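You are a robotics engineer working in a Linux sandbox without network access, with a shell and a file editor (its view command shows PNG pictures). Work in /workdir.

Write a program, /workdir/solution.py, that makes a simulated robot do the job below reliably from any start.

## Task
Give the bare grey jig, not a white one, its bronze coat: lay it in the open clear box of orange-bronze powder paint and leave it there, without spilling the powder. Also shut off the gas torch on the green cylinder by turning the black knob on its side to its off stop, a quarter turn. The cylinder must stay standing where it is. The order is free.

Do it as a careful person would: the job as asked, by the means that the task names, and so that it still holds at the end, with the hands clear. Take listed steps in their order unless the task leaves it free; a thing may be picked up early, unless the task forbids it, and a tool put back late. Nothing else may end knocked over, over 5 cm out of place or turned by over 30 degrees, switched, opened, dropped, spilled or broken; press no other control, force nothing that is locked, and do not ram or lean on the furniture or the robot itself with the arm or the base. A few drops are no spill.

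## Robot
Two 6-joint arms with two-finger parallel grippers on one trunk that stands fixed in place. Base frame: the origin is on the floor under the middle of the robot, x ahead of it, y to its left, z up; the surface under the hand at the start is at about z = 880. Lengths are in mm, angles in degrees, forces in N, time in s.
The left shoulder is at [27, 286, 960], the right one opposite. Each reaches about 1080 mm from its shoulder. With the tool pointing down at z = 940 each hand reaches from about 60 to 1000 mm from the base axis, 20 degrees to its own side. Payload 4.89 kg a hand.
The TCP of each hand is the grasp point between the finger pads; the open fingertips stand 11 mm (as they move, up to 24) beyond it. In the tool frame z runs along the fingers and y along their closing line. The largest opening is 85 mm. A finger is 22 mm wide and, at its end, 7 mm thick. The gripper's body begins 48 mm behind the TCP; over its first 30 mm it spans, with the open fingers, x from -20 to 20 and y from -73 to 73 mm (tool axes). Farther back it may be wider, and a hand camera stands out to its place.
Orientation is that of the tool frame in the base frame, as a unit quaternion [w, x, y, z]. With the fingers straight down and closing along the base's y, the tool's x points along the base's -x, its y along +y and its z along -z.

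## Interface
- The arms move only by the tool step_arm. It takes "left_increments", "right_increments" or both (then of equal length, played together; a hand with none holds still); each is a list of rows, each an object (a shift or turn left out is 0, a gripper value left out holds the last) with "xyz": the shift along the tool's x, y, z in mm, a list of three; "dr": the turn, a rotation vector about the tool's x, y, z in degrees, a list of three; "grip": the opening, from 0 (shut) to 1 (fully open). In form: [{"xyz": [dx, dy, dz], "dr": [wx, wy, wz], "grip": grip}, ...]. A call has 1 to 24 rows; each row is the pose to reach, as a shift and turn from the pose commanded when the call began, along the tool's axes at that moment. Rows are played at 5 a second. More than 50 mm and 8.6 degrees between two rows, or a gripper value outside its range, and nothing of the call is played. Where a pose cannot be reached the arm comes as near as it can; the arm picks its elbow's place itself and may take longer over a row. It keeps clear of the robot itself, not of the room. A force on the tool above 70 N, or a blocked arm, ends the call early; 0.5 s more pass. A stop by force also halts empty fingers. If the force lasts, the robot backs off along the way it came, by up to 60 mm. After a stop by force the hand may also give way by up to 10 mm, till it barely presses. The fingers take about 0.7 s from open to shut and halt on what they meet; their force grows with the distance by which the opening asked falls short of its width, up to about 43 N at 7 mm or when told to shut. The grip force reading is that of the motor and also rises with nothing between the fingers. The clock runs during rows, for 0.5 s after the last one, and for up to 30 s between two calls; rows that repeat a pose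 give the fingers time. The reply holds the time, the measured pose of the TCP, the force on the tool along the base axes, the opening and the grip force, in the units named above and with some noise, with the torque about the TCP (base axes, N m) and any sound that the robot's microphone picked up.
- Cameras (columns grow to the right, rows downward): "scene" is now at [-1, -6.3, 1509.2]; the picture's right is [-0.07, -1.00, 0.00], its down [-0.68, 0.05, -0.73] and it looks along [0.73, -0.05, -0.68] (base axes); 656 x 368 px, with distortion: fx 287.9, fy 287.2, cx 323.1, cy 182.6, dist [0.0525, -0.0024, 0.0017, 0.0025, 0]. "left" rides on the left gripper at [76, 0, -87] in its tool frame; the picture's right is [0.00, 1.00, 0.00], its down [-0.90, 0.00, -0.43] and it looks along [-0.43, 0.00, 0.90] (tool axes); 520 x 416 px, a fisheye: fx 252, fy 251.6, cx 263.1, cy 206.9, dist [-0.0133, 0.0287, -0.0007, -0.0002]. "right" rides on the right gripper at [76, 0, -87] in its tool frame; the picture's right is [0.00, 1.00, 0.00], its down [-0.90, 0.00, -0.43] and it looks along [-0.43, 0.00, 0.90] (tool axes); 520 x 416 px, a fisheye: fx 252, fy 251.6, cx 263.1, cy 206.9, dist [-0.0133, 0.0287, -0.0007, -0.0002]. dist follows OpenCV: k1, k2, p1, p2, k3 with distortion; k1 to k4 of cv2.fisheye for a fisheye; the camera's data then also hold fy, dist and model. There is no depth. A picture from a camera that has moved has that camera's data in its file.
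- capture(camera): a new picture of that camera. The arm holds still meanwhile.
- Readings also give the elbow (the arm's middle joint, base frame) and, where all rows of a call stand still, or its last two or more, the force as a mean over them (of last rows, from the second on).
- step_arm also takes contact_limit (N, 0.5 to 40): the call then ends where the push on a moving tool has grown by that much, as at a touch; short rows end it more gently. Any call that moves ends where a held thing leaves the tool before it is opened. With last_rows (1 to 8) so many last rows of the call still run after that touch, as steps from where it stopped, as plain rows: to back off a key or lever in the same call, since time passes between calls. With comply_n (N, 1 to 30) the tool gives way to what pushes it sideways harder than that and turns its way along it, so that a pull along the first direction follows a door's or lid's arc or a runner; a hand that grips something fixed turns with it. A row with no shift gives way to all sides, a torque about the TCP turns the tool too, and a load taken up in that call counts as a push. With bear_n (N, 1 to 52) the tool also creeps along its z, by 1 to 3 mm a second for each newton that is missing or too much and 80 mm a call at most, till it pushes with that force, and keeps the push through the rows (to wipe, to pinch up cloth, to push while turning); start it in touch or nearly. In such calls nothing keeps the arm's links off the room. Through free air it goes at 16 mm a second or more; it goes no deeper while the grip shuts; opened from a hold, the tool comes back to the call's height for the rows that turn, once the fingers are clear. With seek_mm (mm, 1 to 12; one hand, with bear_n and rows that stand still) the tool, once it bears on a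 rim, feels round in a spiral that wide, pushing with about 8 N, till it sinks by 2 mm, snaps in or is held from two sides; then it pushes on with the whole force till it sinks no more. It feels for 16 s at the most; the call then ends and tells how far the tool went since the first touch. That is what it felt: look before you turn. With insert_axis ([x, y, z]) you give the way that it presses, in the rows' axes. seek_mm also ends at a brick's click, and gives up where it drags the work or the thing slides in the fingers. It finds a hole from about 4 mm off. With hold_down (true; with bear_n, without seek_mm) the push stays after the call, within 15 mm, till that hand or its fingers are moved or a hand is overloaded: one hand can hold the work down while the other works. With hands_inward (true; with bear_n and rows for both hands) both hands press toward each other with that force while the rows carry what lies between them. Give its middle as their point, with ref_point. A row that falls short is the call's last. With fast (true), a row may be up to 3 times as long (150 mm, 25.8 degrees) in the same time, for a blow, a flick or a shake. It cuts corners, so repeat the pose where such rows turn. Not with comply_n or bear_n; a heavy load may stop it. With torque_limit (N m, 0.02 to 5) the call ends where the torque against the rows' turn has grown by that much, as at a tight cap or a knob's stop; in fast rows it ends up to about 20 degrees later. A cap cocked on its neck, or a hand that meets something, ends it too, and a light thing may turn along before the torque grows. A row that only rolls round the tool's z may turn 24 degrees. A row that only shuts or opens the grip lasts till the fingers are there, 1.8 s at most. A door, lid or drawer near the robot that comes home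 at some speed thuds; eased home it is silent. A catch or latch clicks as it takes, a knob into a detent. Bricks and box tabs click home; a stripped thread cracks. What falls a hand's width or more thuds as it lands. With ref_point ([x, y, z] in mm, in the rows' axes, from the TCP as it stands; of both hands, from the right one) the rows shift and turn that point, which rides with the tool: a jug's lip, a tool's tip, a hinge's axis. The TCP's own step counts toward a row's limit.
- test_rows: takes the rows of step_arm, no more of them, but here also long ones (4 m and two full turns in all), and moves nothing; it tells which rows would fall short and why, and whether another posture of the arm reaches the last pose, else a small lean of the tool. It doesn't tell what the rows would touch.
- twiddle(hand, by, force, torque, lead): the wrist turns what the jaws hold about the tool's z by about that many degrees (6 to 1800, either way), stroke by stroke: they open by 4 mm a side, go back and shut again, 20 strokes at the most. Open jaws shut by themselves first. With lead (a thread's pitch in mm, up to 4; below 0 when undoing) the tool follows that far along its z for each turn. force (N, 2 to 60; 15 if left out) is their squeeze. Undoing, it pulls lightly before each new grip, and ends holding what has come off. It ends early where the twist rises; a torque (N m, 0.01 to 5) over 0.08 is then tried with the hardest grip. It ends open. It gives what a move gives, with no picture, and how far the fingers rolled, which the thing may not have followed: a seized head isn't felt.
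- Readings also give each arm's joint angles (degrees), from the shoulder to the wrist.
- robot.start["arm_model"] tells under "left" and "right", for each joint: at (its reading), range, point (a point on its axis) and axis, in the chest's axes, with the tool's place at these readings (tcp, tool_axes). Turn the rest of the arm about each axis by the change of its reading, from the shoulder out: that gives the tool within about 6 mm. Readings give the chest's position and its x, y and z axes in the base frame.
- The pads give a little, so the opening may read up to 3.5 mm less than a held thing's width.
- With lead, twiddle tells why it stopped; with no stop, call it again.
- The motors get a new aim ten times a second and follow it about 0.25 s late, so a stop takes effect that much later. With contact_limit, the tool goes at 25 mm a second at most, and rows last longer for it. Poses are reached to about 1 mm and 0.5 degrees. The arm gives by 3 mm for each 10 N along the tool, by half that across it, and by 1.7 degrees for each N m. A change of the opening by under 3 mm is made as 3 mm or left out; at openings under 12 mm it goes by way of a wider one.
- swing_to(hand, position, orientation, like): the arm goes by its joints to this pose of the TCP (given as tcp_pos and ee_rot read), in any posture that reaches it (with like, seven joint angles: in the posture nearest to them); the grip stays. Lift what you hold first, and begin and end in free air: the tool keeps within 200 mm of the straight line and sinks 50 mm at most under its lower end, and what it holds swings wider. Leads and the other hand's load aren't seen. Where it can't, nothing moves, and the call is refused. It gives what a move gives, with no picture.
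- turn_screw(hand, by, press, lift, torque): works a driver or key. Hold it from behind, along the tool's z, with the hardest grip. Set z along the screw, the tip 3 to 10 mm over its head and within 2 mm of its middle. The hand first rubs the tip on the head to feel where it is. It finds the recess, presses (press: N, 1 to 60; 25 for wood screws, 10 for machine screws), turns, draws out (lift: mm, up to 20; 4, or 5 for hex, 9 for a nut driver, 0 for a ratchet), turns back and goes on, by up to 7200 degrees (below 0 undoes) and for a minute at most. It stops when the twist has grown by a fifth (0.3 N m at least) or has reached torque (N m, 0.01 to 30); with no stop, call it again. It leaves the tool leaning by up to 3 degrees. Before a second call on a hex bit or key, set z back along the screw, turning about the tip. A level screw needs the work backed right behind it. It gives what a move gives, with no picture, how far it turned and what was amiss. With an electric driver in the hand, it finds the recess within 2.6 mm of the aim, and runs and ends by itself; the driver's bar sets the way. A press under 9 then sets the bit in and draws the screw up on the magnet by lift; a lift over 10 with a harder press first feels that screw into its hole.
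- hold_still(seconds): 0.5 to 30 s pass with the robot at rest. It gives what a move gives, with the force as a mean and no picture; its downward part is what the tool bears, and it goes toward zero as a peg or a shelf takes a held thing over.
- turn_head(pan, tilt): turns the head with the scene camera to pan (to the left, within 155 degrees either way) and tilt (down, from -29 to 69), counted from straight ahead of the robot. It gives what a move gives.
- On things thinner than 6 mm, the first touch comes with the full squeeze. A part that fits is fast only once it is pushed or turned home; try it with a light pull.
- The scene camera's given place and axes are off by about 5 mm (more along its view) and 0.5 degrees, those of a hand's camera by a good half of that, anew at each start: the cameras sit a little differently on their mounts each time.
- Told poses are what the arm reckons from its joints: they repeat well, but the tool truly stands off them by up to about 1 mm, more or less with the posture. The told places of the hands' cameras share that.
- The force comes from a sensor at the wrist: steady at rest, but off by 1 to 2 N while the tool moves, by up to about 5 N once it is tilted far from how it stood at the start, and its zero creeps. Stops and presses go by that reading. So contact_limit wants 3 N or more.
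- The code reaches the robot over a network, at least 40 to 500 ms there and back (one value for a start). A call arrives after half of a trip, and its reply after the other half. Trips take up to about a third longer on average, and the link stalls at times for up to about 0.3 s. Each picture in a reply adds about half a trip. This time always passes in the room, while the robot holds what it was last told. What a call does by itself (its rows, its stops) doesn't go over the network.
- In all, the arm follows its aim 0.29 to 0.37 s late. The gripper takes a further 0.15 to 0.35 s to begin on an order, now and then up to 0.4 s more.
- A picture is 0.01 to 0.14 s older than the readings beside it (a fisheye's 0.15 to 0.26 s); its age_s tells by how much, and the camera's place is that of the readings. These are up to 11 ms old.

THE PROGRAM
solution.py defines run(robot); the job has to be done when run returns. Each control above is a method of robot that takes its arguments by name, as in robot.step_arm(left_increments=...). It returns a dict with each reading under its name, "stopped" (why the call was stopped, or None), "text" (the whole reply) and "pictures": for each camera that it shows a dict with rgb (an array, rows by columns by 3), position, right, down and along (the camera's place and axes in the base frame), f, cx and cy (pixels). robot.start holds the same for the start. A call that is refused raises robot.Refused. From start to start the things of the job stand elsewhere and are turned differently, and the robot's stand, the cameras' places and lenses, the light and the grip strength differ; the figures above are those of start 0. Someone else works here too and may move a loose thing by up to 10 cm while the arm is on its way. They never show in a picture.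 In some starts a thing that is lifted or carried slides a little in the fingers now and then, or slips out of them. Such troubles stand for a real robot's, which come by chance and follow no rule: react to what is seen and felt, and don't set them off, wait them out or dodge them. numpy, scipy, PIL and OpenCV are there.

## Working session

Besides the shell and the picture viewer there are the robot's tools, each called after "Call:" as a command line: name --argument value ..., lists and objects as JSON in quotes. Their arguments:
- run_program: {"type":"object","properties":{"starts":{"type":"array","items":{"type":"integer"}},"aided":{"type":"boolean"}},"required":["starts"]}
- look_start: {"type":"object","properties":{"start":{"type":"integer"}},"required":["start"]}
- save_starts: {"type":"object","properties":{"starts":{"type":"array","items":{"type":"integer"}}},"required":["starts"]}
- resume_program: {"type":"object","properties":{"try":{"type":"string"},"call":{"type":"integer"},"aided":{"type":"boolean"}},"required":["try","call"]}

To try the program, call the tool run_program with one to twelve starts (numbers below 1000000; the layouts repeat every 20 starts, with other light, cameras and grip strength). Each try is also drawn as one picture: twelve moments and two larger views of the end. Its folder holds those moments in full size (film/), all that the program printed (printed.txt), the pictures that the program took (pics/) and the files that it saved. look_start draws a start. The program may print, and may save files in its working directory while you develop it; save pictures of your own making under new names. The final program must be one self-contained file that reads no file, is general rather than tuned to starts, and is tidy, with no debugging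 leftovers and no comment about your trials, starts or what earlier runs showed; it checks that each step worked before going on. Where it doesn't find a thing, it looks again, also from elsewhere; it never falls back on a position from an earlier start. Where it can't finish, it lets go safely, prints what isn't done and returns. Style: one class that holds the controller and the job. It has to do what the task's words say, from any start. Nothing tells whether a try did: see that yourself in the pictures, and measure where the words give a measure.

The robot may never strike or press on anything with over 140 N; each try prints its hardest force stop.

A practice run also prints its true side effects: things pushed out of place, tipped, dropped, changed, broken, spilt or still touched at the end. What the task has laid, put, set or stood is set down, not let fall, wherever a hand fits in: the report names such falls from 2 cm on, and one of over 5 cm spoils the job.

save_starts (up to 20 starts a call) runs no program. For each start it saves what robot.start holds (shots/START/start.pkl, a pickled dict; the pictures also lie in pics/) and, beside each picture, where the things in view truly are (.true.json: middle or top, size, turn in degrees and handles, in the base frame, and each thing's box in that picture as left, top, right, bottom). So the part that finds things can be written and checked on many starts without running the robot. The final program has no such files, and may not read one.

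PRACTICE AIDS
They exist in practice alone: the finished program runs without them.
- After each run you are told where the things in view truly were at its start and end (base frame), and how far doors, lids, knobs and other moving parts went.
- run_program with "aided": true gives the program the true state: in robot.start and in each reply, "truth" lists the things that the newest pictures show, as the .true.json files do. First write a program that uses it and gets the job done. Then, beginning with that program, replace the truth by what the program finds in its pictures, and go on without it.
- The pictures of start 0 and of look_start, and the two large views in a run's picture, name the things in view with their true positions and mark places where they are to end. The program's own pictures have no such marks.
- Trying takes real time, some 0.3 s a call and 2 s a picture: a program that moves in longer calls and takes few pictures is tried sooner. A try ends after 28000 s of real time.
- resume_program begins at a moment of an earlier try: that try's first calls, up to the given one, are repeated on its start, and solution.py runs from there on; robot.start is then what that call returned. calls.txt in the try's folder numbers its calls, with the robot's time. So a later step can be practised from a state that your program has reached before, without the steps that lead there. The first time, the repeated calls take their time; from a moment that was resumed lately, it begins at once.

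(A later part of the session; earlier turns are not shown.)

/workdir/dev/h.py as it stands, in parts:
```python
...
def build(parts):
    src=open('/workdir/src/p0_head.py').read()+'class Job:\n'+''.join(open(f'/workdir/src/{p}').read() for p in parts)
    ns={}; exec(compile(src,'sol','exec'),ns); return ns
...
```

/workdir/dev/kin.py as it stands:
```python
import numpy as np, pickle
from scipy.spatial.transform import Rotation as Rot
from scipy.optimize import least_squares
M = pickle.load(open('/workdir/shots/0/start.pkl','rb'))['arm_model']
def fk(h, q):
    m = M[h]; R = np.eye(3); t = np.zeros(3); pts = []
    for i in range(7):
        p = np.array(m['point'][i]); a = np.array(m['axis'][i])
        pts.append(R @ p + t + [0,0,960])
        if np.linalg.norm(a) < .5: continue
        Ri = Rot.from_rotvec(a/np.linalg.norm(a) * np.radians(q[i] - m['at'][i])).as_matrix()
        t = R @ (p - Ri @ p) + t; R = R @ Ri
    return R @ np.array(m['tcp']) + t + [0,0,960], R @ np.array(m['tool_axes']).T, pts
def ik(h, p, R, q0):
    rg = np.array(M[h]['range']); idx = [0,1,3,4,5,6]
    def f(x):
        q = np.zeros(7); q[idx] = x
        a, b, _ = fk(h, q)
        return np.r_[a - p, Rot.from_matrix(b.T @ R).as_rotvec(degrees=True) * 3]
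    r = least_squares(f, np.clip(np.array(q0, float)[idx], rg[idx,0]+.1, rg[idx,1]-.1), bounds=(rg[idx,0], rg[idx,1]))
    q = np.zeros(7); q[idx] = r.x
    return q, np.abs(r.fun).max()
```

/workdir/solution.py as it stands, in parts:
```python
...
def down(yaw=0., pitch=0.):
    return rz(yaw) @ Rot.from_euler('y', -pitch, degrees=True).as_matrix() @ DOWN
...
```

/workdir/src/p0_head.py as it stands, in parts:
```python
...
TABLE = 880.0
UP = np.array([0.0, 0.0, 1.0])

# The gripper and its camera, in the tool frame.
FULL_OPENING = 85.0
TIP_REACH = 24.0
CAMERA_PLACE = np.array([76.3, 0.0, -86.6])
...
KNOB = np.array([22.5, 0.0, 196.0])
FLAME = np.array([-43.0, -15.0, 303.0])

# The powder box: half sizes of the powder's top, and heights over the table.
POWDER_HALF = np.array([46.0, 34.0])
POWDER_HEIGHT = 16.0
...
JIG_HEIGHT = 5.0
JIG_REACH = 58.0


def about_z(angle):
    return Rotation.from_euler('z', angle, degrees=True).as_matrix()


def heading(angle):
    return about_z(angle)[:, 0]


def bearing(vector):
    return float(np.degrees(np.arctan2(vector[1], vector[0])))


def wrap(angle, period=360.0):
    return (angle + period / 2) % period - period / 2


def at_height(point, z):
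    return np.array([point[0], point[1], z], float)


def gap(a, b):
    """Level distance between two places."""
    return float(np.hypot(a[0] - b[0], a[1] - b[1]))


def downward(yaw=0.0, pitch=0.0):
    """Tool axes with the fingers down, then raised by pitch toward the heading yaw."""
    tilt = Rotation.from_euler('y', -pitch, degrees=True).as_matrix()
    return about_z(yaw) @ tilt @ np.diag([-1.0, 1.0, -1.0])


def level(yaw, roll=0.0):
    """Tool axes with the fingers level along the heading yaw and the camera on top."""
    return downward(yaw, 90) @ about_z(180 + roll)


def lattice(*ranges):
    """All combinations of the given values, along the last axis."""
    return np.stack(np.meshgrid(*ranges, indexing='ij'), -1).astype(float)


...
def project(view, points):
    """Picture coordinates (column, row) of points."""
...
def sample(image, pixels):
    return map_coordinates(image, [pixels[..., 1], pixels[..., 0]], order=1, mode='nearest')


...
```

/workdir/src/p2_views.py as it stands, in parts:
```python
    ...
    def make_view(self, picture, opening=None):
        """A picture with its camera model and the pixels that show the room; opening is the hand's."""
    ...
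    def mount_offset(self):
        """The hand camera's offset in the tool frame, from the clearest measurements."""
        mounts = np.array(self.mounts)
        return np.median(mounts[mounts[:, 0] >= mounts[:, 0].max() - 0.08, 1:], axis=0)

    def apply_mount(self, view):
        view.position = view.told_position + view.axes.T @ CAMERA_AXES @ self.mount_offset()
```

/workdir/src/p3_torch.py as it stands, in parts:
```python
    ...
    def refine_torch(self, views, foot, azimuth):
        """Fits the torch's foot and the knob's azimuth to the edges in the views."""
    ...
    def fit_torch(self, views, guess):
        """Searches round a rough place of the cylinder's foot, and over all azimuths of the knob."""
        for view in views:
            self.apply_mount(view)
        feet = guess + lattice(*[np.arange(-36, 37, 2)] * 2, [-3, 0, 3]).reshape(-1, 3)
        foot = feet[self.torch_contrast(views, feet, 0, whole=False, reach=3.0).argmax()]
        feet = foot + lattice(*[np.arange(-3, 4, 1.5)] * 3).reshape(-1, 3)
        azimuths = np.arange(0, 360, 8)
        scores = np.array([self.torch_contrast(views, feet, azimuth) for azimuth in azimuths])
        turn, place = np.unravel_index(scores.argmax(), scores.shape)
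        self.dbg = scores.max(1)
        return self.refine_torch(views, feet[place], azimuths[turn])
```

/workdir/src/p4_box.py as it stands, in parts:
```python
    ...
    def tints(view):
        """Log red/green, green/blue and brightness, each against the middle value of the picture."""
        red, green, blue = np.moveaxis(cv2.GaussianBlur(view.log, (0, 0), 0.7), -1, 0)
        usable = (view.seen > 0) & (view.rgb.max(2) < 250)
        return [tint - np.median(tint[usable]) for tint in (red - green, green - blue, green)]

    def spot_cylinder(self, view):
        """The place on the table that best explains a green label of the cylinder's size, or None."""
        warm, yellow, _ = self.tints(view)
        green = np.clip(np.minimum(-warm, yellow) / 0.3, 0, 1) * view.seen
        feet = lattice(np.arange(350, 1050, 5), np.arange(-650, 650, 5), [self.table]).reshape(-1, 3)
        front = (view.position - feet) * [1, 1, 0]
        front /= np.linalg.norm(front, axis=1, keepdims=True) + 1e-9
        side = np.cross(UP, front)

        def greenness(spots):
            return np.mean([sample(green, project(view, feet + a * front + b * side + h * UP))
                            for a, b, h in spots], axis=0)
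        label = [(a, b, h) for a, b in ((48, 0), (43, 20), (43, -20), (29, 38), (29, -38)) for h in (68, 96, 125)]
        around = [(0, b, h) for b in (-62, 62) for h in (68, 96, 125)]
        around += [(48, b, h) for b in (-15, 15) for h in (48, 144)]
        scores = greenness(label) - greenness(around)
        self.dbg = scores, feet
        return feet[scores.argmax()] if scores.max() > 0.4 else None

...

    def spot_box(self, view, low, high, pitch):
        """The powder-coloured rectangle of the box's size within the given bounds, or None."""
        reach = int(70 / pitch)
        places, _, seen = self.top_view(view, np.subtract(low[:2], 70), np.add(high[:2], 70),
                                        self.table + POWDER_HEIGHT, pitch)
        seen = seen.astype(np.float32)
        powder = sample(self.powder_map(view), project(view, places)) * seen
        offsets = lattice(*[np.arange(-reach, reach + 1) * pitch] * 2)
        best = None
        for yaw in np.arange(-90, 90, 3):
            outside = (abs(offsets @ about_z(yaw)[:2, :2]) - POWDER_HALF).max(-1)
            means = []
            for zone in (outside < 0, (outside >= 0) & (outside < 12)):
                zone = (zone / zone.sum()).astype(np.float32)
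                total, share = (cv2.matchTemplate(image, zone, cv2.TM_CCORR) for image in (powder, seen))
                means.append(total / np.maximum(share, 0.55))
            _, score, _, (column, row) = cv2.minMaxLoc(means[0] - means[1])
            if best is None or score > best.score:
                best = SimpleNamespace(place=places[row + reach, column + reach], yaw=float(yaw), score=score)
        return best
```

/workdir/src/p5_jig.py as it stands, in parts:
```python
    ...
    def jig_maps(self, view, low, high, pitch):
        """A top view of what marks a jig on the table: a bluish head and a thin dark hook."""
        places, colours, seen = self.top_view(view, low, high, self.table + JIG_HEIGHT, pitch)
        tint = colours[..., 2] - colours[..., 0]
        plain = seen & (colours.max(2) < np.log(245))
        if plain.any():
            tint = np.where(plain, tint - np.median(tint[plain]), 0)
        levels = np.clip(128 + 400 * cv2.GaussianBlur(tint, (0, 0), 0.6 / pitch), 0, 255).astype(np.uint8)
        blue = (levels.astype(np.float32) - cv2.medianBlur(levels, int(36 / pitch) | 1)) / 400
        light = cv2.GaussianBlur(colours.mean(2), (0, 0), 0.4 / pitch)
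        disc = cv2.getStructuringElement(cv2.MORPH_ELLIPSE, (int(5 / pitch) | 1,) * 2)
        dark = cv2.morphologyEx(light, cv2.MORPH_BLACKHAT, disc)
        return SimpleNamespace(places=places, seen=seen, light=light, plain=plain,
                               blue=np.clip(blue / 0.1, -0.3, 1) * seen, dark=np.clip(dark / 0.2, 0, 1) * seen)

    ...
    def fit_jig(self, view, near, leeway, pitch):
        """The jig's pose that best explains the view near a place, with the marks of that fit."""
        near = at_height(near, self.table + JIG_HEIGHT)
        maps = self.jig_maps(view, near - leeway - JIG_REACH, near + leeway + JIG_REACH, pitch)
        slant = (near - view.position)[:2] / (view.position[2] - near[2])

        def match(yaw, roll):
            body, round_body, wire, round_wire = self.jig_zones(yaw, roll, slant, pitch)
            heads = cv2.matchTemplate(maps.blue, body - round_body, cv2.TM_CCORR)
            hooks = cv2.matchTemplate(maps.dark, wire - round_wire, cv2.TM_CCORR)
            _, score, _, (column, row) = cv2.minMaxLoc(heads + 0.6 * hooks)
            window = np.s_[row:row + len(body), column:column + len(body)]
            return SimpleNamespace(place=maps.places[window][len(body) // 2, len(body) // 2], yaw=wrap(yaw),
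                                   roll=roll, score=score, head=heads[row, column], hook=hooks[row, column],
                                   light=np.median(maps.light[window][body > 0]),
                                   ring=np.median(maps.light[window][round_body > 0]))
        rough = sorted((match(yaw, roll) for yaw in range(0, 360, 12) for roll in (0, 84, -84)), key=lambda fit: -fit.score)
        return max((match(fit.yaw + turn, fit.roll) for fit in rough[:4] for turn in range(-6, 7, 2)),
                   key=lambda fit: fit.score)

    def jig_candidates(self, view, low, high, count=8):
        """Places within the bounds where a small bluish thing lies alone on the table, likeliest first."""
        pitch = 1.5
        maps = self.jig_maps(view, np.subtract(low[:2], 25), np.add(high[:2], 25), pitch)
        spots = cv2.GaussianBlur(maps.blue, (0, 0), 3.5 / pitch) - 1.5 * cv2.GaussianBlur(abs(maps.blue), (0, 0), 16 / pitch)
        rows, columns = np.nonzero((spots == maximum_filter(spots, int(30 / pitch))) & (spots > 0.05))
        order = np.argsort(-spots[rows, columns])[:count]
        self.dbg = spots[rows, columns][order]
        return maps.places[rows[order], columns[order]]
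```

View /workdir/pics/a.png

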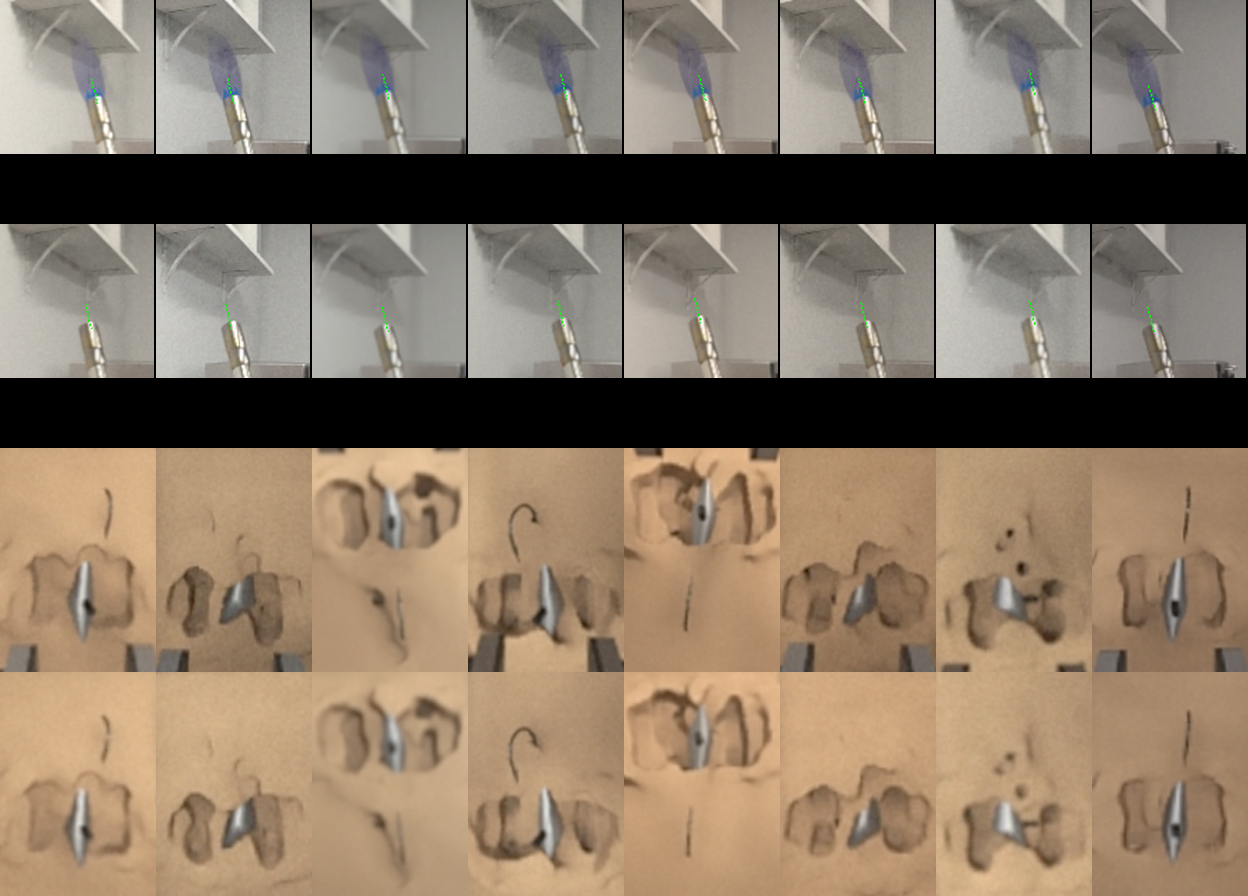

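```bash
cd /workdir/src; python - <<'EOF'
s=open('p0_head.py').read()
s=s.replace("FLAME = np.array([-43.0, -15.0, 303.0])\n","FLAME = np.linspace([-34.0, -12.0, 293.0], [-46.0, -17.0, 310.0], 12)\nCYLINDER_RADIUS = 50.0\nKEEP_OFF = 175.0\n")
s=s.replace("JIG_REACH = 58.0\n","JIG_REACH = 58.0\nJIG_MIDDLE = -17.0\nCARRY_HEIGHT = 45.0\n")
s=s.replace("UP = np.array([0.0, 0.0, 1.0])\n","UP = np.array([0.0, 0.0, 1.0])\nWORK_AREA = np.array([[280.0, -380.0], [760.0, 480.0]])\nPARKING = {'left': np.array([300.0, 520.0, 1280.0]), 'right': np.array([300.0, -520.0, 1280.0])}\nYAW_RANGE = (-155.0, 115.0)\n")
open('p0_head.py','w').write(s)
s=open('p3_torch.py').read()
s=s.replace("        self.dbg = scores.max(1)\n","").replace("np.arange(-36, 37, 2)","np.arange(-44, 45, 2)")
s+='''    def flame_shows(self, view):
        """Whether the air beyond the nozzle is bluer than the air beside it."""
        blue = cv2.GaussianBlur(view.log[..., 2] - view.log[..., 0], (0, 0), 1.2)
        left, middle, right = (sample(blue, project(view, (FLAME + [0, side, 0]) @ about_z(self.torch.azimuth).T
                                                    + self.torch.foot)) for side in (-16, 0, 16))
        return np.median(middle - (left + right) / 2) > 0.1

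'''
open('p3_torch.py','w').write(s)
s=open('p4_box.py').read()
s=s.replace("        self.dbg = scores, feet\n","").replace("        return best\n","        return best if best.score > least else None\n").replace("def spot_box(self, view, low, high, pitch):","def spot_box(self, view, low, high, pitch, least):")
s+='''    def box_near(self, view, place):
        """The box as a hand picture shows it round the place where it is expected, or None."""
        return self.spot_box(view, place - 140, place + 140, 1.5, least=0.55)

    def grey_in_powder(self, view, box):
        """The area, in square mm, that is grey metal within the powder."""
        spots = lattice(*[np.arange(5 - half, half - 4) for half in POWDER_HALF], [0]).reshape(-1, 3)
        pixels = project(view, spots @ about_z(box.yaw).T + box.place)
        warm, yellow, _ = self.tints(view)
        tint = sample(warm + yellow, pixels)[sample(view.seen, pixels) > 0.99]
        return int((tint < np.median(tint) - 0.25).sum()) if len(tint) else 0

'''
open('p4_box.py','w').write(s)
s=open('p5_jig.py').read()
s=s.replace("        self.dbg = spots[rows, columns][order]\n","")
s=s.replace("""                                   roll=roll, score=score, head=heads[row, column], hook=hooks[row, column],
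                                   light=np.median(maps.light[window][body > 0]),
                                   ring=np.median(maps.light[window][round_body > 0]))
""","""                                   roll=roll, score=score, head=heads[row, column], hook=hooks[row, column],
                                   whiteness=np.median(light[body > 0]) - (np.median(light[round_body > 0]) + usual) / 2)
""").replace("column:column + len(body)]\n","column:column + len(body)]\n            light = maps.light[window]\n").replace("        slant = (near","        usual = np.median(view.log.mean(2)[view.seen > 0])\n        slant = (near").replace("light=light, plain=plain,","light=light,")
open('p5_jig.py','w').write(s)
EOF
cat > p1_ctl.py <<'EOF'
class Job:
    """The controller, the perception and the steps of the job. A step that fails raises RuntimeError."""

    def __init__(self, robot):
        self.robot = robot
        self.readings = dict(robot.start)
        self.table = TABLE
        self.mounts = []
        self.cylinder = None
        self.torch = None
        self.holding = False

    def run(self):
        for task, step in (('shutting off the torch', self.shut_off_torch),
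                           ('laying the bare jig in the bronze powder', self.coat_jig)):
            try:
                step()
                print(f'Done: {task}.')
            except (RuntimeError, self.robot.Refused) as error:
                print(f'Not done: {task}: {error}')
            try:
                self.withdraw()
            except (RuntimeError, self.robot.Refused) as error:
                print(f'The hand could not be taken clear, so the job ends here: {error}')
                return

    # ---- Moving ----

    def call(self, control, **arguments):
        reply = getattr(self.robot, control)(**arguments)
        self.readings.update(reply)
        return reply

    def pose(self, hand='left'):
        """The TCP's place and the tool's axes."""
        w, x, y, z = self.readings[f'{hand}_ee_rot']
        return np.array(self.readings[f'{hand}_tcp_pos'], float), Rotation.from_quat([x, y, z, w]).as_matrix()

    def yaw(self):
        return wrap(bearing(self.pose()[1][:, 1]) - 90)

    def opening(self):
        return self.readings['left_gripper_width']

    def set_opening(self, opening):
        self.call('step_arm', left_increments=[{'grip': opening / FULL_OPENING}])

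    def follow(self, way, step=40.0, hand='left', **limits):
        """Goes through (place, axes) pairs in straight legs. Returns why it was stopped, or None."""
        poses = []
        place, axes = self.pose(hand)
        for goal, goal_axes in way:
            turn = Rotation.from_matrix(axes.T @ goal_axes).as_rotvec(degrees=True)
            count = int(max(np.linalg.norm(goal - place) / step, np.linalg.norm(turn) / 7.5)) + 1
            poses += [(place + (goal - place) * share, axes @ Rotation.from_rotvec(turn * share, degrees=True).as_matrix())
                      for share in np.arange(1, count + 1) / count]
            place, axes = goal, goal_axes
        for first in range(0, len(poses), 22):
            place, axes = self.pose(hand)
            rows = [{'xyz': (axes.T @ (goal - place)).tolist(),
                     'dr': Rotation.from_matrix(axes.T @ goal_axes).as_rotvec(degrees=True).tolist()}
                    for goal, goal_axes in poses[first:first + 22]]
            stopped = self.call('step_arm', **{f'{hand}_increments': rows + rows[-1:]}, **limits)['stopped']
            if stopped:
                return stopped
        return None

    def move(self, *way, hand='left', **options):
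        """Follows a way through free air and checks that the hand arrived."""
        stopped = self.follow(way, hand=hand, **options)
        if stopped:
            raise RuntimeError(f'the arm was stopped ({stopped})')
        if np.linalg.norm(self.pose(hand)[0] - way[-1][0]) > 6:
            raise RuntimeError('the arm fell short of its aim')

    def move_to_height(self, z, **options):
        place, axes = self.pose()
        self.move((at_height(place, z), axes), **options)

    def feel_down(self, z, force):
        """Lowers the hand until it touches something or reaches z; returns the fingertips' height."""
        place, axes = self.pose()
        self.follow([(at_height(place, z), axes)], step=4, contact_limit=force)
        return self.pose()[0][2] - TIP_REACH - self.table

    def kept_off(self, place):
        """The nearest place at which the hand can turn freely beside the cylinder."""
        if self.cylinder is None or gap(place, self.cylinder) >= KEEP_OFF:
            return place
        return at_height(self.cylinder + KEEP_OFF * heading(bearing(place - self.cylinder)), place[2])

    def detour(self, start, goal):
        """The corners of a way from start to goal that passes the cylinder on the robot's side."""
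        if self.cylinder is None or min(gap(place, self.cylinder) for place in np.linspace(start, goal)) > KEEP_OFF - 10:
            return [goal]
        side = (bearing(start - self.cylinder) % 360 + bearing(goal - self.cylinder) % 360) / 2
        corner = at_height(self.cylinder + KEEP_OFF * heading(side), (start[2] + goal[2]) / 2)
        return self.detour(start, corner) + self.detour(corner, goal)

    def travel(self, goal, yaw, pitch=0.0, step=40.0):
        """Takes the downward hand to a pose. It turns, and crosses the table, well off the cylinder."""
        start, axes = self.pose()
        start_yaw = self.yaw()
        if gap(start, goal) < 40 and abs(yaw - start_yaw) < 20:
            return self.move((goal, downward(yaw, pitch)), step=step)
        cruise = max(start[2], goal[2])
        first, last = (self.kept_off(at_height(place, cruise)) for place in (start, goal))
        corners = self.detour(first, last)
        corners.insert(0, (first + corners[0]) / 2)
        yaws = np.linspace(start_yaw, yaw, len(corners) + 1)[1:]
        self.move((at_height(start, cruise), axes), (first, axes),
                  *[(corner, downward(turn, pitch)) for corner, turn in zip(corners, yaws)],
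                  (at_height(goal, cruise), downward(yaw, pitch)), (goal, downward(yaw, pitch)), step=step)

    def clearance(self, place, yaw):
        """The room between the cylinder and the downward hand with its camera."""
        if self.cylinder is None:
            return np.inf
        axes = downward(yaw)
        bulges = (((0, 0, 0), 48), ((0, 58, 0), 22), ((0, -58, 0), 22), ((76, 0, 0), 35))
        return min(gap(place + axes @ centre, self.cylinder) - radius for centre, radius in bulges) - CYLINDER_RADIUS

    def swing(self, place, axes, posture):
        x, y, z, w = Rotation.from_matrix(axes).as_quat()
        reply = self.call('swing_to', hand='left', position=place.tolist(), orientation=[w, x, y, z], like=posture)
        if reply['stopped']:
            raise RuntimeError(f"the arm was stopped ({reply['stopped']})")

    def look(self, camera='left'):
        self.call('hold_still', seconds=0.5)
        picture = self.robot.capture(camera=camera)['pictures'][camera]
        return self.make_view(picture, None if camera == 'scene' else self.opening())

    def head_views(self):
        """Yields pictures of the table from the head in several directions, with both arms out of the way."""
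        self.move((PARKING['right'], downward()), hand='right')
        self.travel(PARKING['left'], 0)
        for pan, tilt in ((0, 45), (-25, 38), (25, 38)):
            self.call('turn_head', pan=pan, tilt=tilt)
            yield self.look('scene')

    def withdraw(self):
        """Lets go safely and takes the hand up and clear, fingers down."""
        if self.holding:
            self.set_jig_down()
        if self.pose()[1][2, 2] > -0.2:
            self.leave_knob()
        place, axes = self.pose()
        self.move((self.kept_off(at_height(place, max(place[2], self.table + 80))), axes))
        self.travel(np.array([450.0, 150.0, self.table + 220]), 0)
        self.set_opening(FULL_OPENING)

EOF
cat > p6_knob.py <<'EOF'
    # ---- Shutting off the torch ----

    def shut_off_torch(self):
        self.find_torch()
        self.face_knob()
        for attempt in range(3):
            self.aim_at_knob()
            if self.grip_knob():
                at_stop = self.turn_knob(free_turn=80 if attempt == 0 else 0)
                self.let_go_of_knob()
                if at_stop and not self.flame_shows(self.look()):
                    return
            else:
                self.let_go_of_knob()
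        raise RuntimeError('the knob was not felt at its stop with the flame out')

    def find_torch(self):
        """Finds the cylinder from the head, then measures the torch from two sides with the hand."""
        self.set_opening(FULL_OPENING)
        for headings in ((20, -40), (5, -25), (30, -15)):
            places = (self.spot_cylinder(view) for view in self.head_views())
            self.cylinder = next((place for place in places if place is not None), None)
            if self.cylinder is None:
                raise RuntimeError('the green cylinder was not found')
            centre = at_height(self.cylinder, self.table + 186)
            self.travel(centre - 260 * heading(headings[0]), headings[0])
            views = []
            for yaw in headings:
                halfway = (self.yaw() + yaw) / 2
                self.move(*[(centre - 115 * heading(turn), downward(turn, 60)) for turn in (halfway, yaw)])
                views.append(self.look())
            self.move((centre - 260 * heading(headings[1]) + 50 * UP, downward(headings[1])))
            torch = self.fit_torch(views, self.cylinder)
            if torch.score > 0.68:
                self.torch, self.side_view = torch, views[0]
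                self.cylinder, self.table = torch.foot, torch.foot[2]
                return
        raise RuntimeError('the torch could not be made out')

    def knob_pose(self, distance, roll=0.0):
        """The level hand on the knob's axis, with the TCP that far in front of the knob's middle."""
        return self.torch.knob + distance * heading(self.torch.azimuth), level(self.torch.azimuth + 180, roll)

    def before_knob(self):
        """The pose, above and well off the knob, where the arm changes its posture."""
        place, axes = self.knob_pose(130)
        return place + [-60, 0, 100], axes

    def face_knob(self):
        """Swings the arm into the posture in which the hand points level at the knob."""
        for shift, yaw in (((-170, 250, 320), -60), ((-250, 300, 320), -30), ((-220, 200, 380), 0), ((-300, 350, 280), -75)):
            self.travel(self.torch.foot + shift, yaw)
            try:
                return self.swing(*self.before_knob(), posture=[15, 35, 0, 60, 10, -31, 0])
            except self.robot.Refused:
                continue
        raise RuntimeError('the arm cannot face the knob')

    def aim_at_knob(self):
        """Measures the knob again from in front, with the camera on either side of the axis and above it."""
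        views = [self.side_view]
        for roll in (-90, 90, 0):
            self.move(self.knob_pose(70), self.knob_pose(70, roll)) if roll == 90 else self.move(self.knob_pose(70, roll))
            views.append(self.look())
        for view in views:
            self.apply_mount(view)
        torch = self.refine_torch(views, self.torch.foot, self.torch.azimuth)
        if torch.score < 0.45:
            raise RuntimeError('the torch is not where it was measured')
        self.torch = torch

    def grip_knob(self):
        """Closes the fingers on the knob's rim; tells whether they hold something of its size."""
        self.set_opening(44)
        self.move(self.knob_pose(45))
        if self.follow([self.knob_pose(20.5)], step=5, contact_limit=5):
            return False
        self.move(self.knob_pose(20.5))
        self.set_opening(23)
        return 24 < self.opening() < 30

    def roll_hand(self, angle, step, **limit):
        """Rolls the hand clockwise as it faces the knob; tells whether the torque limit ended the roll."""
        rows = [{'dr': [0, 0, float(turn)]} for turn in np.arange(step, angle + step / 2, step)]
        return bool(self.call('step_arm', left_increments=rows, **limit)['stopped'])

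    def turn_knob(self, free_turn):
        """Turns the held knob toward off, the last part slowly; tells whether its stop was felt."""
        start = self.pose()[1]
        if free_turn:
            self.roll_hand(free_turn, 5, torque_limit=0.25)
        for _ in range(8):
            stopped = self.roll_hand(18, 1.5, torque_limit=0.08)
            turned = Rotation.from_matrix(start.T @ self.pose()[1]).as_rotvec(degrees=True)[2]
            if stopped and turned >= free_turn:
                self.roll_hand(2.5, 2.5)
                return True
            if turned > 105:
                break
        return False

    def let_go_of_knob(self):
        self.set_opening(42)
        self.move((self.knob_pose(70)[0], self.pose()[1]), step=15)
        self.move(self.knob_pose(70))
        self.set_opening(FULL_OPENING)

    def leave_knob(self):
        """Backs off the knob and swings the arm back into the posture with the fingers down."""
        if gap(self.pose()[0], self.torch.knob) < 60:
            self.let_go_of_knob()
        self.move(self.before_knob())
        for place in ((500, 150, 270), (450, 250, 300), (400, 350, 340)):
            try:
                return self.swing(place + self.table * UP, downward(), posture=[15, 0, 0, 85, 80, 90, 15])
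            except self.robot.Refused:
                continue
        raise RuntimeError('the arm cannot leave the posture for the knob')

EOF
cat > p7_coat.py <<'EOF'
    # ---- Coating the jig ----

    def coat_jig(self):
        box, last_seen = self.find_box(), None
        for _ in range(8):
            jig = self.find_jig(last_seen)
            if jig is None:
                if self.jig_lies_in(box):
                    return
                raise RuntimeError('the bare jig was not found')
            last_seen = jig.place
            try:
                if not self.pick_jig(jig):
                    continue
                if not self.lay_jig(box):
                    last_seen = self.set_jig_down()
                    box = self.find_box()
                    continue
            except RuntimeError:
                if not self.holding or self.grips_jig():
                    raise
                print('The jig slipped out of the fingers; looking for it.')
                self.holding = False
                last_seen = self.pose()[0]
                if gap(last_seen, box.place) > 120:
                    continue
            if self.jig_lies_in(box):
                return
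        raise RuntimeError('the jig could not be brought to the box')

    def look_down_on(self, place, height):
        """A hand picture of a place on the table, slanting from the robot's side, fingers open."""
        short = 60 - 0.1 * height
        yaw = max((0, -30, 30, -60, 60), key=lambda turn: min(self.clearance(place - short * heading(turn), turn), 40))
        self.travel(self.kept_off(at_height(place - short * heading(yaw), self.table + height)), yaw)
        if self.opening() < FULL_OPENING - 2:
            self.set_opening(FULL_OPENING)
        return self.look()

    def find_box(self):
        """Finds the powder from the head and measures the box from above with the hand."""
        for view in self.head_views():
            rough = self.spot_box(view, (350, -500), (1000, 550), 3.0, least=0.25)
            box = rough and self.box_near(self.look_down_on(rough.place, 150), rough.place)
            if box:
                return box
            self.travel(PARKING['left'], 0)
        for y in (100, 300, -100):
            rough = self.spot_box(self.look_down_on(np.array([600.0, y, 0]), 300), (400, y - 250), (950, y + 250), 2.0, 0.4)
            box = rough and self.box_near(self.look_down_on(rough.place, 150), rough.place)
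            if box:
                return box
        raise RuntimeError('the box of bronze powder was not found')

    def jig_lies_in(self, box):
        """Looks into the box, if need be twice, for the jig's grey head."""
        for height in (110, 170):
            view = self.look_down_on(box.place, height)
            seen = self.box_near(view, box.place)
            if seen and self.grey_in_powder(view, seen) >= 15:
                return True
        return False

    def find_jig(self, last_seen):
        """Searches where the jig was last seen, then the whole table, and checks each find from close by."""
        searches = [] if last_seen is None else [(last_seen, 140, last_seen - 150, last_seen + 150)]
        for x, y in ((530, 110), (530, -120), (530, 330), (390, 0), (390, 250), (390, -220), (660, 200)):
            searches.append((np.array([x, y, 0.0]), 180, *WORK_AREA))
        rejected = []
        for place, height, low, high in searches:
            view = self.look_down_on(place, height)
            fits = [self.fit_jig(view, spot, 16, 1.0) for spot in self.jig_candidates(view, low, high)]
            for fit in sorted(fits, key=lambda fit: fit.whiteness - fit.score):
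                if fit.head < 0.45 or fit.hook < 0.25 or fit.whiteness > 0.35:
                    continue
                if any(gap(fit.place, other) < 20 for other in rejected):
                    continue
                jig = self.fit_jig(self.look_down_on(fit.place, 80), fit.place, 25, 0.6)
                if jig.head > 0.5 and jig.hook > 0.35 and jig.whiteness < 0.25:
                    return jig
                rejected.append(fit.place)
        return None

    def pick_jig(self, jig):
        """Takes the jig by the widest part of its head, after a last look; tells whether it is held."""
        self.set_opening(36)
        for _ in range(4):
            yaws = [yaw for yaw in jig.yaw + np.arange(-360, 361, 180) if YAW_RANGE[0] <= yaw <= YAW_RANGE[1]]
            yaw = max(yaws, key=lambda turn: min(self.clearance(jig.place, turn), 30) * 10 - abs(turn) - abs(turn - self.yaw()) / 4)
            if self.clearance(jig.place, yaw) < 5:
                raise RuntimeError('the jig lies too close to the cylinder')
            self.travel(at_height(jig.place, self.table + TIP_REACH + 40), yaw)
            aimed, jig = jig, self.fit_jig(self.look(), jig.place, 25, 0.6)
            if jig.score < 0.6 or jig.head < 0.35:
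                return False
            if gap(jig.place, aimed.place) < 6 and abs(wrap(jig.yaw - aimed.yaw)) < 12:
                break
        else:
            return False
        yaw += wrap(jig.yaw - yaw, 180)
        middle = jig.place + about_z(jig.yaw) @ [-1.5, -2.0 * np.sign(jig.roll), 0]
        self.move((at_height(middle, self.table + TIP_REACH + 22), downward(yaw)))
        touch = self.feel_down(self.table + TIP_REACH - 7, force=4)
        if touch < 3:
            self.move_to_height(self.pose()[0][2] + 1.7)
            self.set_opening(0)
            self.holding = self.grips_jig()
        if not self.holding:
            self.set_opening(36)
        self.nose = 1 if abs(wrap(jig.yaw - yaw)) < 90 else -1
        self.move_to_height(self.table + TIP_REACH + CARRY_HEIGHT, step=10)
        return self.holding

    def grips_jig(self):
        self.call('hold_still', seconds=0.5)
        return 4 < self.opening() < 24

    def release_pose(self, box):
        """The TCP's place and yaw that centre the held jig in the powder and keep the hand off the cylinder."""
        reach = -JIG_MIDDLE * self.nose
        outline = np.vstack([lattice([-27, 27], [-8, 8], [0]).reshape(-1, 3),
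                             lattice([reach - 11, reach + 11], [-20, 20], [0]).reshape(-1, 3)])

        def merit(yaw):
            margin = (POWDER_HALF - abs(outline @ about_z(yaw - box.yaw).T)[:, :2]).min()
            room = self.clearance(box.place + reach * heading(yaw), yaw)
            return 3 * min(room, 20) + 2 * margin - (abs(yaw) + abs(yaw - self.yaw()) / 2) / 30
        yaws = [yaw for yaw in box.yaw + np.arange(-270, 271, 10) if YAW_RANGE[0] <= yaw <= YAW_RANGE[1]]
        yaw = max(yaws, key=merit)
        place = at_height(box.place + reach * heading(yaw), self.table + TIP_REACH + CARRY_HEIGHT)
        if self.clearance(place, yaw) < 5:
            raise RuntimeError('the box stands too close to the cylinder')
        return place, yaw

    def lay_jig(self, box):
        """Carries the jig low to the box, which it measures anew, and lets go of it in the powder."""
        for _ in range(4):
            self.travel(*self.release_pose(box), step=25)
            if not self.grips_jig():
                raise RuntimeError('the jig is no longer in the fingers')
            seen = self.box_near(self.look(), box.place)
            if seen is None:
                return False
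            settled = gap(seen.place, box.place) < 6 and abs(wrap(seen.yaw - box.yaw, 180)) < 8
            box.place, box.yaw = seen.place, seen.yaw
            if not settled:
                continue
            self.travel(*self.release_pose(box))
            if self.feel_down(self.table + TIP_REACH + 2, force=3) < POWDER_HEIGHT + 2:
                self.set_opening(max(22, self.opening() + 7))
                self.holding = False
                self.move_to_height(self.table + TIP_REACH + 60, step=10)
                return True
            self.move_to_height(self.table + TIP_REACH + CARRY_HEIGHT, step=10)
        return False

    def set_jig_down(self):
        """Lays the held jig back on the table where it was taken from, and returns that place."""
        self.travel(*self.taken_from, step=25)
        self.feel_down(self.table + TIP_REACH - 5, force=4)
        self.set_opening(36)
        self.holding = False
        self.move_to_height(self.table + TIP_REACH + CARRY_HEIGHT, step=10)
        return self.pose()[0]


def run(robot):
    Job(robot).run()
EOF
python - <<'EOF'
s=open('/workdir/src/p7_coat.py').read()
s=s.replace("        self.move_to_height(self.table + TIP_REACH + CARRY_HEIGHT, step=10)\n        return self.holding","        self.taken_from = at_height(middle, self.table + TIP_REACH + CARRY_HEIGHT), yaw\n        self.move_to_height(self.taken_from[0][2], step=10)\n        return self.holding")
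open('/workdir/src/p7_coat.py','w').write(s)
EOF
cat > dbg.py <<'EOF'


import pickle as _pk, traceback as _tb
def run(robot):
    out = open('trace.txt', 'w'); pics = []
    def fmt(v):
        if isinstance(v, SimpleNamespace):
            return 'view' if hasattr(v, 'rgb') else '{' + ' '.join(f'{k}={fmt(x)}' for k, x in vars(v).items()) + '}'
        if isinstance(v, np.ndarray): return str(v.round(1).tolist()) if v.size < 7 else f'arr{v.shape}'
        if isinstance(v, (float, np.floating)): return f'{v:.2f}'
        if isinstance(v, (list, tuple)): return '(' + ','.join(fmt(x) for x in v) + ')'
        return str(v)[:200]
    job = Job(robot); count = [0]
    def trace(name, args=True):
        f = getattr(job, name)
        def g(*a, **k):
            try: r = f(*a, **k)
            except Exception as e:
                print(count[0], name, 'RAISED', repr(e)[:300], file=out, flush=True); raise
            print(count[0], f"t{job.readings.get('t')}", f'p{len(pics)}', name, fmt(a) if args else '', '->', fmt(r), 'w', job.opening(), file=out, flush=True)
            return r
        setattr(job, name, g)
    for n in 'spot_cylinder fit_torch refine_torch flame_shows grip_knob turn_knob spot_box grey_in_powder fit_jig find_jig pick_jig lay_jig set_jig_down release_pose swing jig_lies_in find_box'.split(): trace(n, False)
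    for n in 'feel_down roll_hand travel'.split(): trace(n)
    call = job.call
    def c(control, **k):
        r = call(control, **k); count[0] += 1
        if r.get('stopped'): print(count[0], 'STOPPED', r['stopped'][:160], file=out, flush=True)
        snd = [l for l in r.get('text', '').split('\n') if 'sound' in l or 'heard' in l]
        if snd: print(count[0], 'SOUND', snd, file=out, flush=True)
        return r
    job.call = c
    mv = job.make_view
    def m(picture, opening=None):
        count[0] += 1; v = mv(picture, opening)
        pics.append(dict(pic=picture, opening=opening, pose=job.pose(), mounts=list(job.mounts), table=job.table)); return v
    job.make_view = m
    try: job.run()
    finally:
        print('mounts', np.round(job.mounts, 2)[:, 0].tolist(), fmt(job.mount_offset()), file=out, flush=True)
        _pk.dump(pics, open('views.pkl', 'wb'))
EOF
cat > /workdir/dev/mk.sh <<'EOF'
cd /workdir/src; if [ "$1" = final ]; then cat p[0-7]*.py > ../solution.py; else cat p[0-7]*.py dbg.py > ../solution.py; fi; cd ..; python -c "import ast;ast.parse(open('solution.py').read())"; wc -l solution.py
EOF
sh /workdir/dev/mk.sh
```

```text
922 solution.py
```

Call:
run_program --starts '[0,5]'

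```text
start 0: the program crashed; ended at 42 s after 21 calls; force stops 0; side effects: none; picture: runs/006_start0/film.png
truly, at the start (base frame, mm): bare jig middle [439.0, 129.0, 883.0], turned 63.0 degrees; bronze powder box middle [833.0, 0.0, 896.0], turned -81.0 degrees; gas valve knob middle [761.0, -132.0, 1076.0], turned to 90.0 degrees (shut 0.0, open 180.0); locking forceps middle [694.0, 142.0, 886.0], turned -76.0 degrees
truly, at the end (base frame, mm): bare jig middle [439.0, 129.0, 883.0], turned 63.0 degrees; bronze powder box middle [833.0, 0.0, 896.0], turned -81.0 degrees; gas valve knob middle [761.0, -132.0, 1076.0], turned to 90.0 degrees (shut 0.0, open 180.0); locking forceps middle [694.0, 142.0, 886.0], turned -76.0 degrees; forceps ring handle middle [706.0, 164.0, 885.0], turned to 0.0 degrees (shut 0.0, open 24.0); jig middle [732.0, 36.0, 889.0], turned -76.0 degrees; bead string middle [685.0, 435.0, 896.0], turned -89.0 degrees; bead string middle [685.0, 431.0, 888.0], turned -89.0 degrees; bead string middle [686.0, 444.0, 896.0], turned -89.0 degrees; gas torch middle [769.0, -162.0, 1109.0], turned -75.0 degrees; igniter button middle [762.0, -169.0, 1096.0], slid to -0.0 (shut 0.0, open 5.0)
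truly, parts that move: gas valve knob turns from 0 (shut) to 180 (open) degrees: 90 at the start, 90 to 90 on the way, 90 at the end; igniter button slides from 0 (shut) to 5 (open) mm: -0 at the start, -0 to -0 on the way, -0 at the end; forceps ring handle turns from 0 (shut) to 24 (open) degrees: 0 at the start, 0 to 0 on the way, 0 at the end
Not done: shutting off the torch: row 1 steps farther than a row can; nothing moved
Not done: laying the bare jig in the bronze powder: row 1 steps farther than a row can; nothing moved
Traceback (most recent call last):
  File "solution.py", line 921, in run
    print('mounts', np.round(job.mounts, 2)[:, 0].tolist(), fmt(job.mount_offset()), file=out, flush=True)
                    ~~~~~~~~~~~~~~~~~~~~~~~^^^^^^
IndexError: too many indices for array: array is 1-dimensional, but 2 were indexed

start 5: the program crashed; ended at 41 s after 21 calls; force stops 0; side effects: none; picture: runs/006_start5/film.png
truly, at the start (base frame, mm): bare jig middle [455.0, 169.0, 888.0], turned -45.0 degrees; bronze powder box middle [822.0, 189.0, 896.0], turned -118.0 degrees; gas torch middle [769.0, -62.0, 1109.0], turned -75.0 degrees
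truly, at the end (base frame, mm): bare jig middle [455.0, 169.0, 888.0], turned -45.0 degrees; bronze powder box middle [822.0, 189.0, 896.0], turned -118.0 degrees; gas valve knob middle [761.0, -32.0, 1076.0], turned to 90.0 degrees (shut 0.0, open 180.0); locking forceps middle [694.0, 242.0, 886.0], turned -76.0 degrees; forceps ring handle middle [706.0, 264.0, 885.0], turned to 0.0 degrees (shut 0.0, open 24.0); jig middle [732.0, 136.0, 889.0], turned -76.0 degrees; gas torch middle [769.0, -62.0, 1109.0], turned -75.0 degrees; propane cylinder middle [767.0, -54.0, 963.0], turned -75.0 degrees; bronze powder box lid middle [665.0, -130.0, 881.0], turned -70.0 degrees
truly, parts that move: gas valve knob turns from 0 (shut) to 180 (open) degrees: 90 at the start, 90 to 90 on the way, 90 at the end; forceps ring handle turns from 0 (shut) to 24 (open) degrees: 0 at the start, 0 to 0 on the way, 0 at the end
Not done: shutting off the torch: row 1 steps farther than a row can; nothing moved
Not done: laying the bare jig in the bronze powder: row 1 steps farther than a row can; nothing moved
Traceback (most recent call last):
  File "solution.py", line 921, in run
    print('mounts', np.round(job.mounts, 2)[:, 0].tolist(), fmt(job.mount_offset()), file=out, flush=True)
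                    ~~~~~~~~~~~~~~~~~~~~~~~^^^^^^
IndexError: too many indices for array: array is 1-dimensional, but 2 were indexed
```

```bash
cd /workdir; cat runs/006_start0/trace.txt | cut -c1-200; cat runs/006_start0/calls.txt | tr '\n' ';'; wc -l src/*.py
```

```text
3 t8.0 p0 travel ([300.0, 520.0, 1280.0],0) -> None w 85.3
6 t10.4 p1 spot_cylinder  -> [790.0, -170.0, 880.0] w 85.3
7 travel RAISED Refused('row 1 steps farther than a row can; nothing moved')
9 t21.3 p1 travel ([450.0, 150.0, 1100.0],0) -> None w 85.3
12 t28.0 p1 travel ([300.0, 520.0, 1280.0],0) -> None w 85.3
15 t30.3 p2 spot_box  -> {place=[853.0, -12.0, 896.0] yaw=-87.00 score=0.53} w 85.3
16 travel RAISED Refused('row 1 steps farther than a row can; nothing moved')
16 find_box RAISED Refused('row 1 steps farther than a row can; nothing moved')
18 t41.0 p2 travel ([450.0, 150.0, 1100.0],0) -> None w 85.3
1 1.5 s step_arm;2 4.3 s step_arm;3 8.0 s step_arm;4 9.2 s turn_head;5 10.4 s hold_still;6 10.5 s capture;7 15.7 s step_arm;8 17.1 s step_arm;9 21.3 s step_arm;10 22.2 s step_arm;11 23.4 s step_arm;12 28.0 s step_arm;13 29.1 s turn_head;14 30.3 s hold_still;15 30.5 s capture;16 35.5 s step_arm;17 36.8 s step_arm;18 41.0 s step_arm;19 42.0 s step_arm;   41 src/dbg.py
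  146 src/p0_head.py
  152 src/p1_ctl.py
   71 src/p2_views.py
   78 src/p3_torch.py
   74 src/p4_box.py
   72 src/p5_jig.py
  119 src/p6_knob.py
  169 src/p7_coat.py
  922 total
```

```bash
cd /workdir/src; python - <<'EOF'
s=open('p1_ctl.py').read()
a=s.index("        poses = []\n"); b=s.index("    def move(self")
s=s[:a]+'''        way = list(way)
        for _ in range(20):
            start, start_axes = place, axes = self.pose(hand)
            rows = []
            while way and len(rows) < 22:
                goal, goal_axes = way[0]
                turn = Rotation.from_matrix(axes.T @ goal_axes).as_rotvec(degrees=True)
                count = int(max(np.linalg.norm(goal - place) / step, np.linalg.norm(turn) / 7.5)) + 1
                place = place + (goal - place) / count
                axes = axes @ Rotation.from_rotvec(turn / count, degrees=True).as_matrix()
                rows.append({'xyz': (start_axes.T @ (place - start)).tolist(),
                             'dr': Rotation.from_matrix(start_axes.T @ axes).as_rotvec(degrees=True).tolist()})
                if count == 1:
                    way.pop(0)
            stopped = self.call('step_arm', **{f'{hand}_increments': rows + rows[-1:]}, **limits)['stopped']
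            if stopped or not way:
                return stopped
        return 'it makes no headway'

'''+s[b:]
open('p1_ctl.py','w').write(s)
s=open('dbg.py').read()
s=s.replace("        snd = ","        if 'short' in r.get('text', '') or 'reach' in r.get('text', ''): print(count[0], 'TEXT', [l[:300] for l in r['text'].split('\\n') if 'short' in l or 'reach' in l], job.pose()[0], job.readings['left_joint angles'], file=out, flush=True)\n        snd = ")
s=s.replace("        print('mounts'","        if job.mounts: print('mounts'")
open('dbg.py','w').write(s)
EOF
sh ../dev/mk.sh
```

```text
924 solution.py
```

Call:
run_program --starts '[0]'

```text
start 0: the program ran to its end; ended at 44 s after 21 calls; force stops 0; side effects: none; picture: runs/007_start0/film.png
truly, at the start (base frame, mm): bare jig middle [439.0, 129.0, 883.0], turned 63.0 degrees; bronze powder box middle [833.0, 0.0, 896.0], turned -81.0 degrees; gas valve knob middle [761.0, -132.0, 1076.0], turned to 90.0 degrees (shut 0.0, open 180.0); locking forceps middle [694.0, 142.0, 886.0], turned -76.0 degrees
truly, at the end (base frame, mm): bare jig middle [439.0, 129.0, 883.0], turned 63.0 degrees; bronze powder box middle [833.0, 0.0, 896.0], turned -81.0 degrees; gas valve knob middle [761.0, -132.0, 1076.0], turned to 90.0 degrees (shut 0.0, open 180.0); locking forceps middle [694.0, 142.0, 886.0], turned -76.0 degrees; forceps ring handle middle [706.0, 164.0, 885.0], turned to 0.0 degrees (shut 0.0, open 24.0); jig middle [732.0, 36.0, 889.0], turned -76.0 degrees; bead string middle [685.0, 435.0, 896.0], turned -89.0 degrees; bead string middle [685.0, 431.0, 888.0], turned -89.0 degrees; bead string middle [686.0, 444.0, 896.0], turned -89.0 degrees; gas torch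 middle [769.0, -162.0, 1109.0], turned -75.0 degrees; igniter button middle [762.0, -169.0, 1096.0], slid to -0.0 (shut 0.0, open 5.0)
truly, parts that move: gas valve knob turns from 0 (shut) to 180 (open) degrees: 90 at the start, 90 to 90 on the way, 90 at the end; igniter button slides from 0 (shut) to 5 (open) mm: -0 at the start, -0 to -0 on the way, -0 at the end; forceps ring handle turns from 0 (shut) to 24 (open) degrees: 0 at the start, 0 to 0 on the way, 0 at the end
Not done: shutting off the torch: the arm fell short of its aim
Not done: laying the bare jig in the bronze powder: the arm fell short of its aim
```

```bash
cd /workdir; cat $(ls -d runs/*_start0 | tail -1)/trace.txt | cut -c1-260
```

```text
3 t8.0 p0 travel ([300.0, 520.0, 1280.0],0) -> None w 85.3
6 t10.4 p1 spot_cylinder  -> [790.0, -170.0, 880.0] w 85.3
7 TEXT ['left hand out of reach, approached as far as the arm can: row 21 (row 21: joint 3 at its end (1 is at the shoulder); short by 24.0 mm and 1.0 degrees)'] [ 505.9 -129.4 1280.1] [40.0, 44.8, 0.0, 3.7, 48.8, 89.9, 56.7]
8 TEXT ['left hand out of reach, approached as far as the arm can: row 1 (row 1: joint 3 at its end (1 is at the shoulder); short by 32.0 mm and 1.0 degrees)'] [ 505.8 -131.1 1278.9] [40.1, 45.5, 0.0, 2.5, 48.3, 89.9, 56.8]
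8 travel RAISED RuntimeError('the arm fell short of its aim')
10 t22.1 p1 travel ([450.0, 150.0, 1100.0],0) -> None w 85.3
13 t28.8 p1 travel ([300.0, 520.0, 1280.0],0) -> None w 85.3
16 t31.0 p2 spot_box  -> {place=[853.0, -12.0, 896.0] yaw=-87.00 score=0.53} w 85.3
17 TEXT ['left hand out of reach, approached as far as the arm can: row 18 (row 18: joint 3 at its end (1 is at the shoulder); short by 13.0 mm and 1.0 degrees)'] [ 700.7  120.  1279.5] [14.1, 46.2, 0.0, 0.9, 47.3, 89.9, -9.4]
18 TEXT ['left hand out of reach, approached as far as the arm can: row 1 (row 1: joint 3 at its end (1 is at the shoulder); short by 38.0 mm and 2.0 degrees)'] [ 702.3  118.4 1278.7] [14.2, 46.3, 0.0, 1.0, 47.7, 89.8, -9.7]
18 travel RAISED RuntimeError('the arm fell short of its aim')
18 find_box RAISED RuntimeError('the arm fell short of its aim')
20 t42.5 p2 travel ([450.0, 150.0, 1100.0],0) -> None w 85.3
```

```bash
cd /workdir/dev; python - <<'EOF'
from kin import *
from base import down
for z in (905,950,990,1030,1060,1100,1180,1200,1260):
    q=[14,-8,0,82,74,90,14]; 
    for x in range(500,1100,10):
        q,e=ik('left',np.array([x,286.,z]),down(),q)
        if e>1 or q[3]<8: break
    print(z,x-27,end='; ')
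EOF
cd ../src; python - <<'EOF'
s=open('p1_ctl.py').read()
a=s.index("        cruise = max"); b=s.index("    def clearance")
s=s[:a]+'''        floor = min(max(start[2], goal[2]), self.table + 80)
        over_start, over_goal = (at_height(place, max(place[2], floor)) for place in (start, goal))
        first = self.kept_off(over_start)
        corners = self.detour(first, self.kept_off(over_goal))
        corners.insert(0, (first + corners[0]) / 2)
        yaws = np.linspace(start_yaw, yaw, len(corners) + 1)[1:]
        self.move((over_start, axes), (first, axes),
                  *[(corner, downward(turn, pitch)) for corner, turn in zip(corners, yaws)],
                  (over_goal, downward(yaw, pitch)), (goal, downward(yaw, pitch)), step=step)

'''+s[b:]
s=s.replace(", pitch=0.0, step=40.0):\n        \"\"\"Takes",", step=40.0):\n        \"\"\"Takes").replace("downward(yaw, pitch)","downward(yaw)").replace("downward(turn, pitch)","downward(turn)")
s=s.replace('''        self.travel(PARKING['left'], 0)
        for pan, tilt in ((0, 45), (-25, 38), (25, 38)):
            self.call('turn_head', pan=pan, tilt=tilt)
            yield self.look('scene')
''','''        for pan, tilt in ((0, 45), (-25, 38), (25, 38)):
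            self.travel(PARKING['left'], 0)
            self.call('turn_head', pan=pan, tilt=tilt)
            view = self.look('scene')
            self.travel(HOME, 0)
            yield view
''').replace("self.travel(np.array([450.0, 150.0, self.table + 220]), 0)","self.travel(HOME, 0)")
open('p1_ctl.py','w').write(s)
s=open('p0_head.py').read()
s=s.replace("YAW_RANGE =","HOME = np.array([450.0, 150.0, 1100.0])\nYAW_RANGE =")
open('p0_head.py','w').write(s)
s=open('p7_coat.py').read()
s=s.replace("            self.travel(PARKING['left'], 0)\n","")
open('p7_coat.py','w').write(s)
EOF
sh ../dev/mk.sh
```

```text
905 933; 950 923; 990 903; 1030 893; 1060 873; 1100 853; 1180 813; 1200 793; 1260 743; 927 solution.py
```

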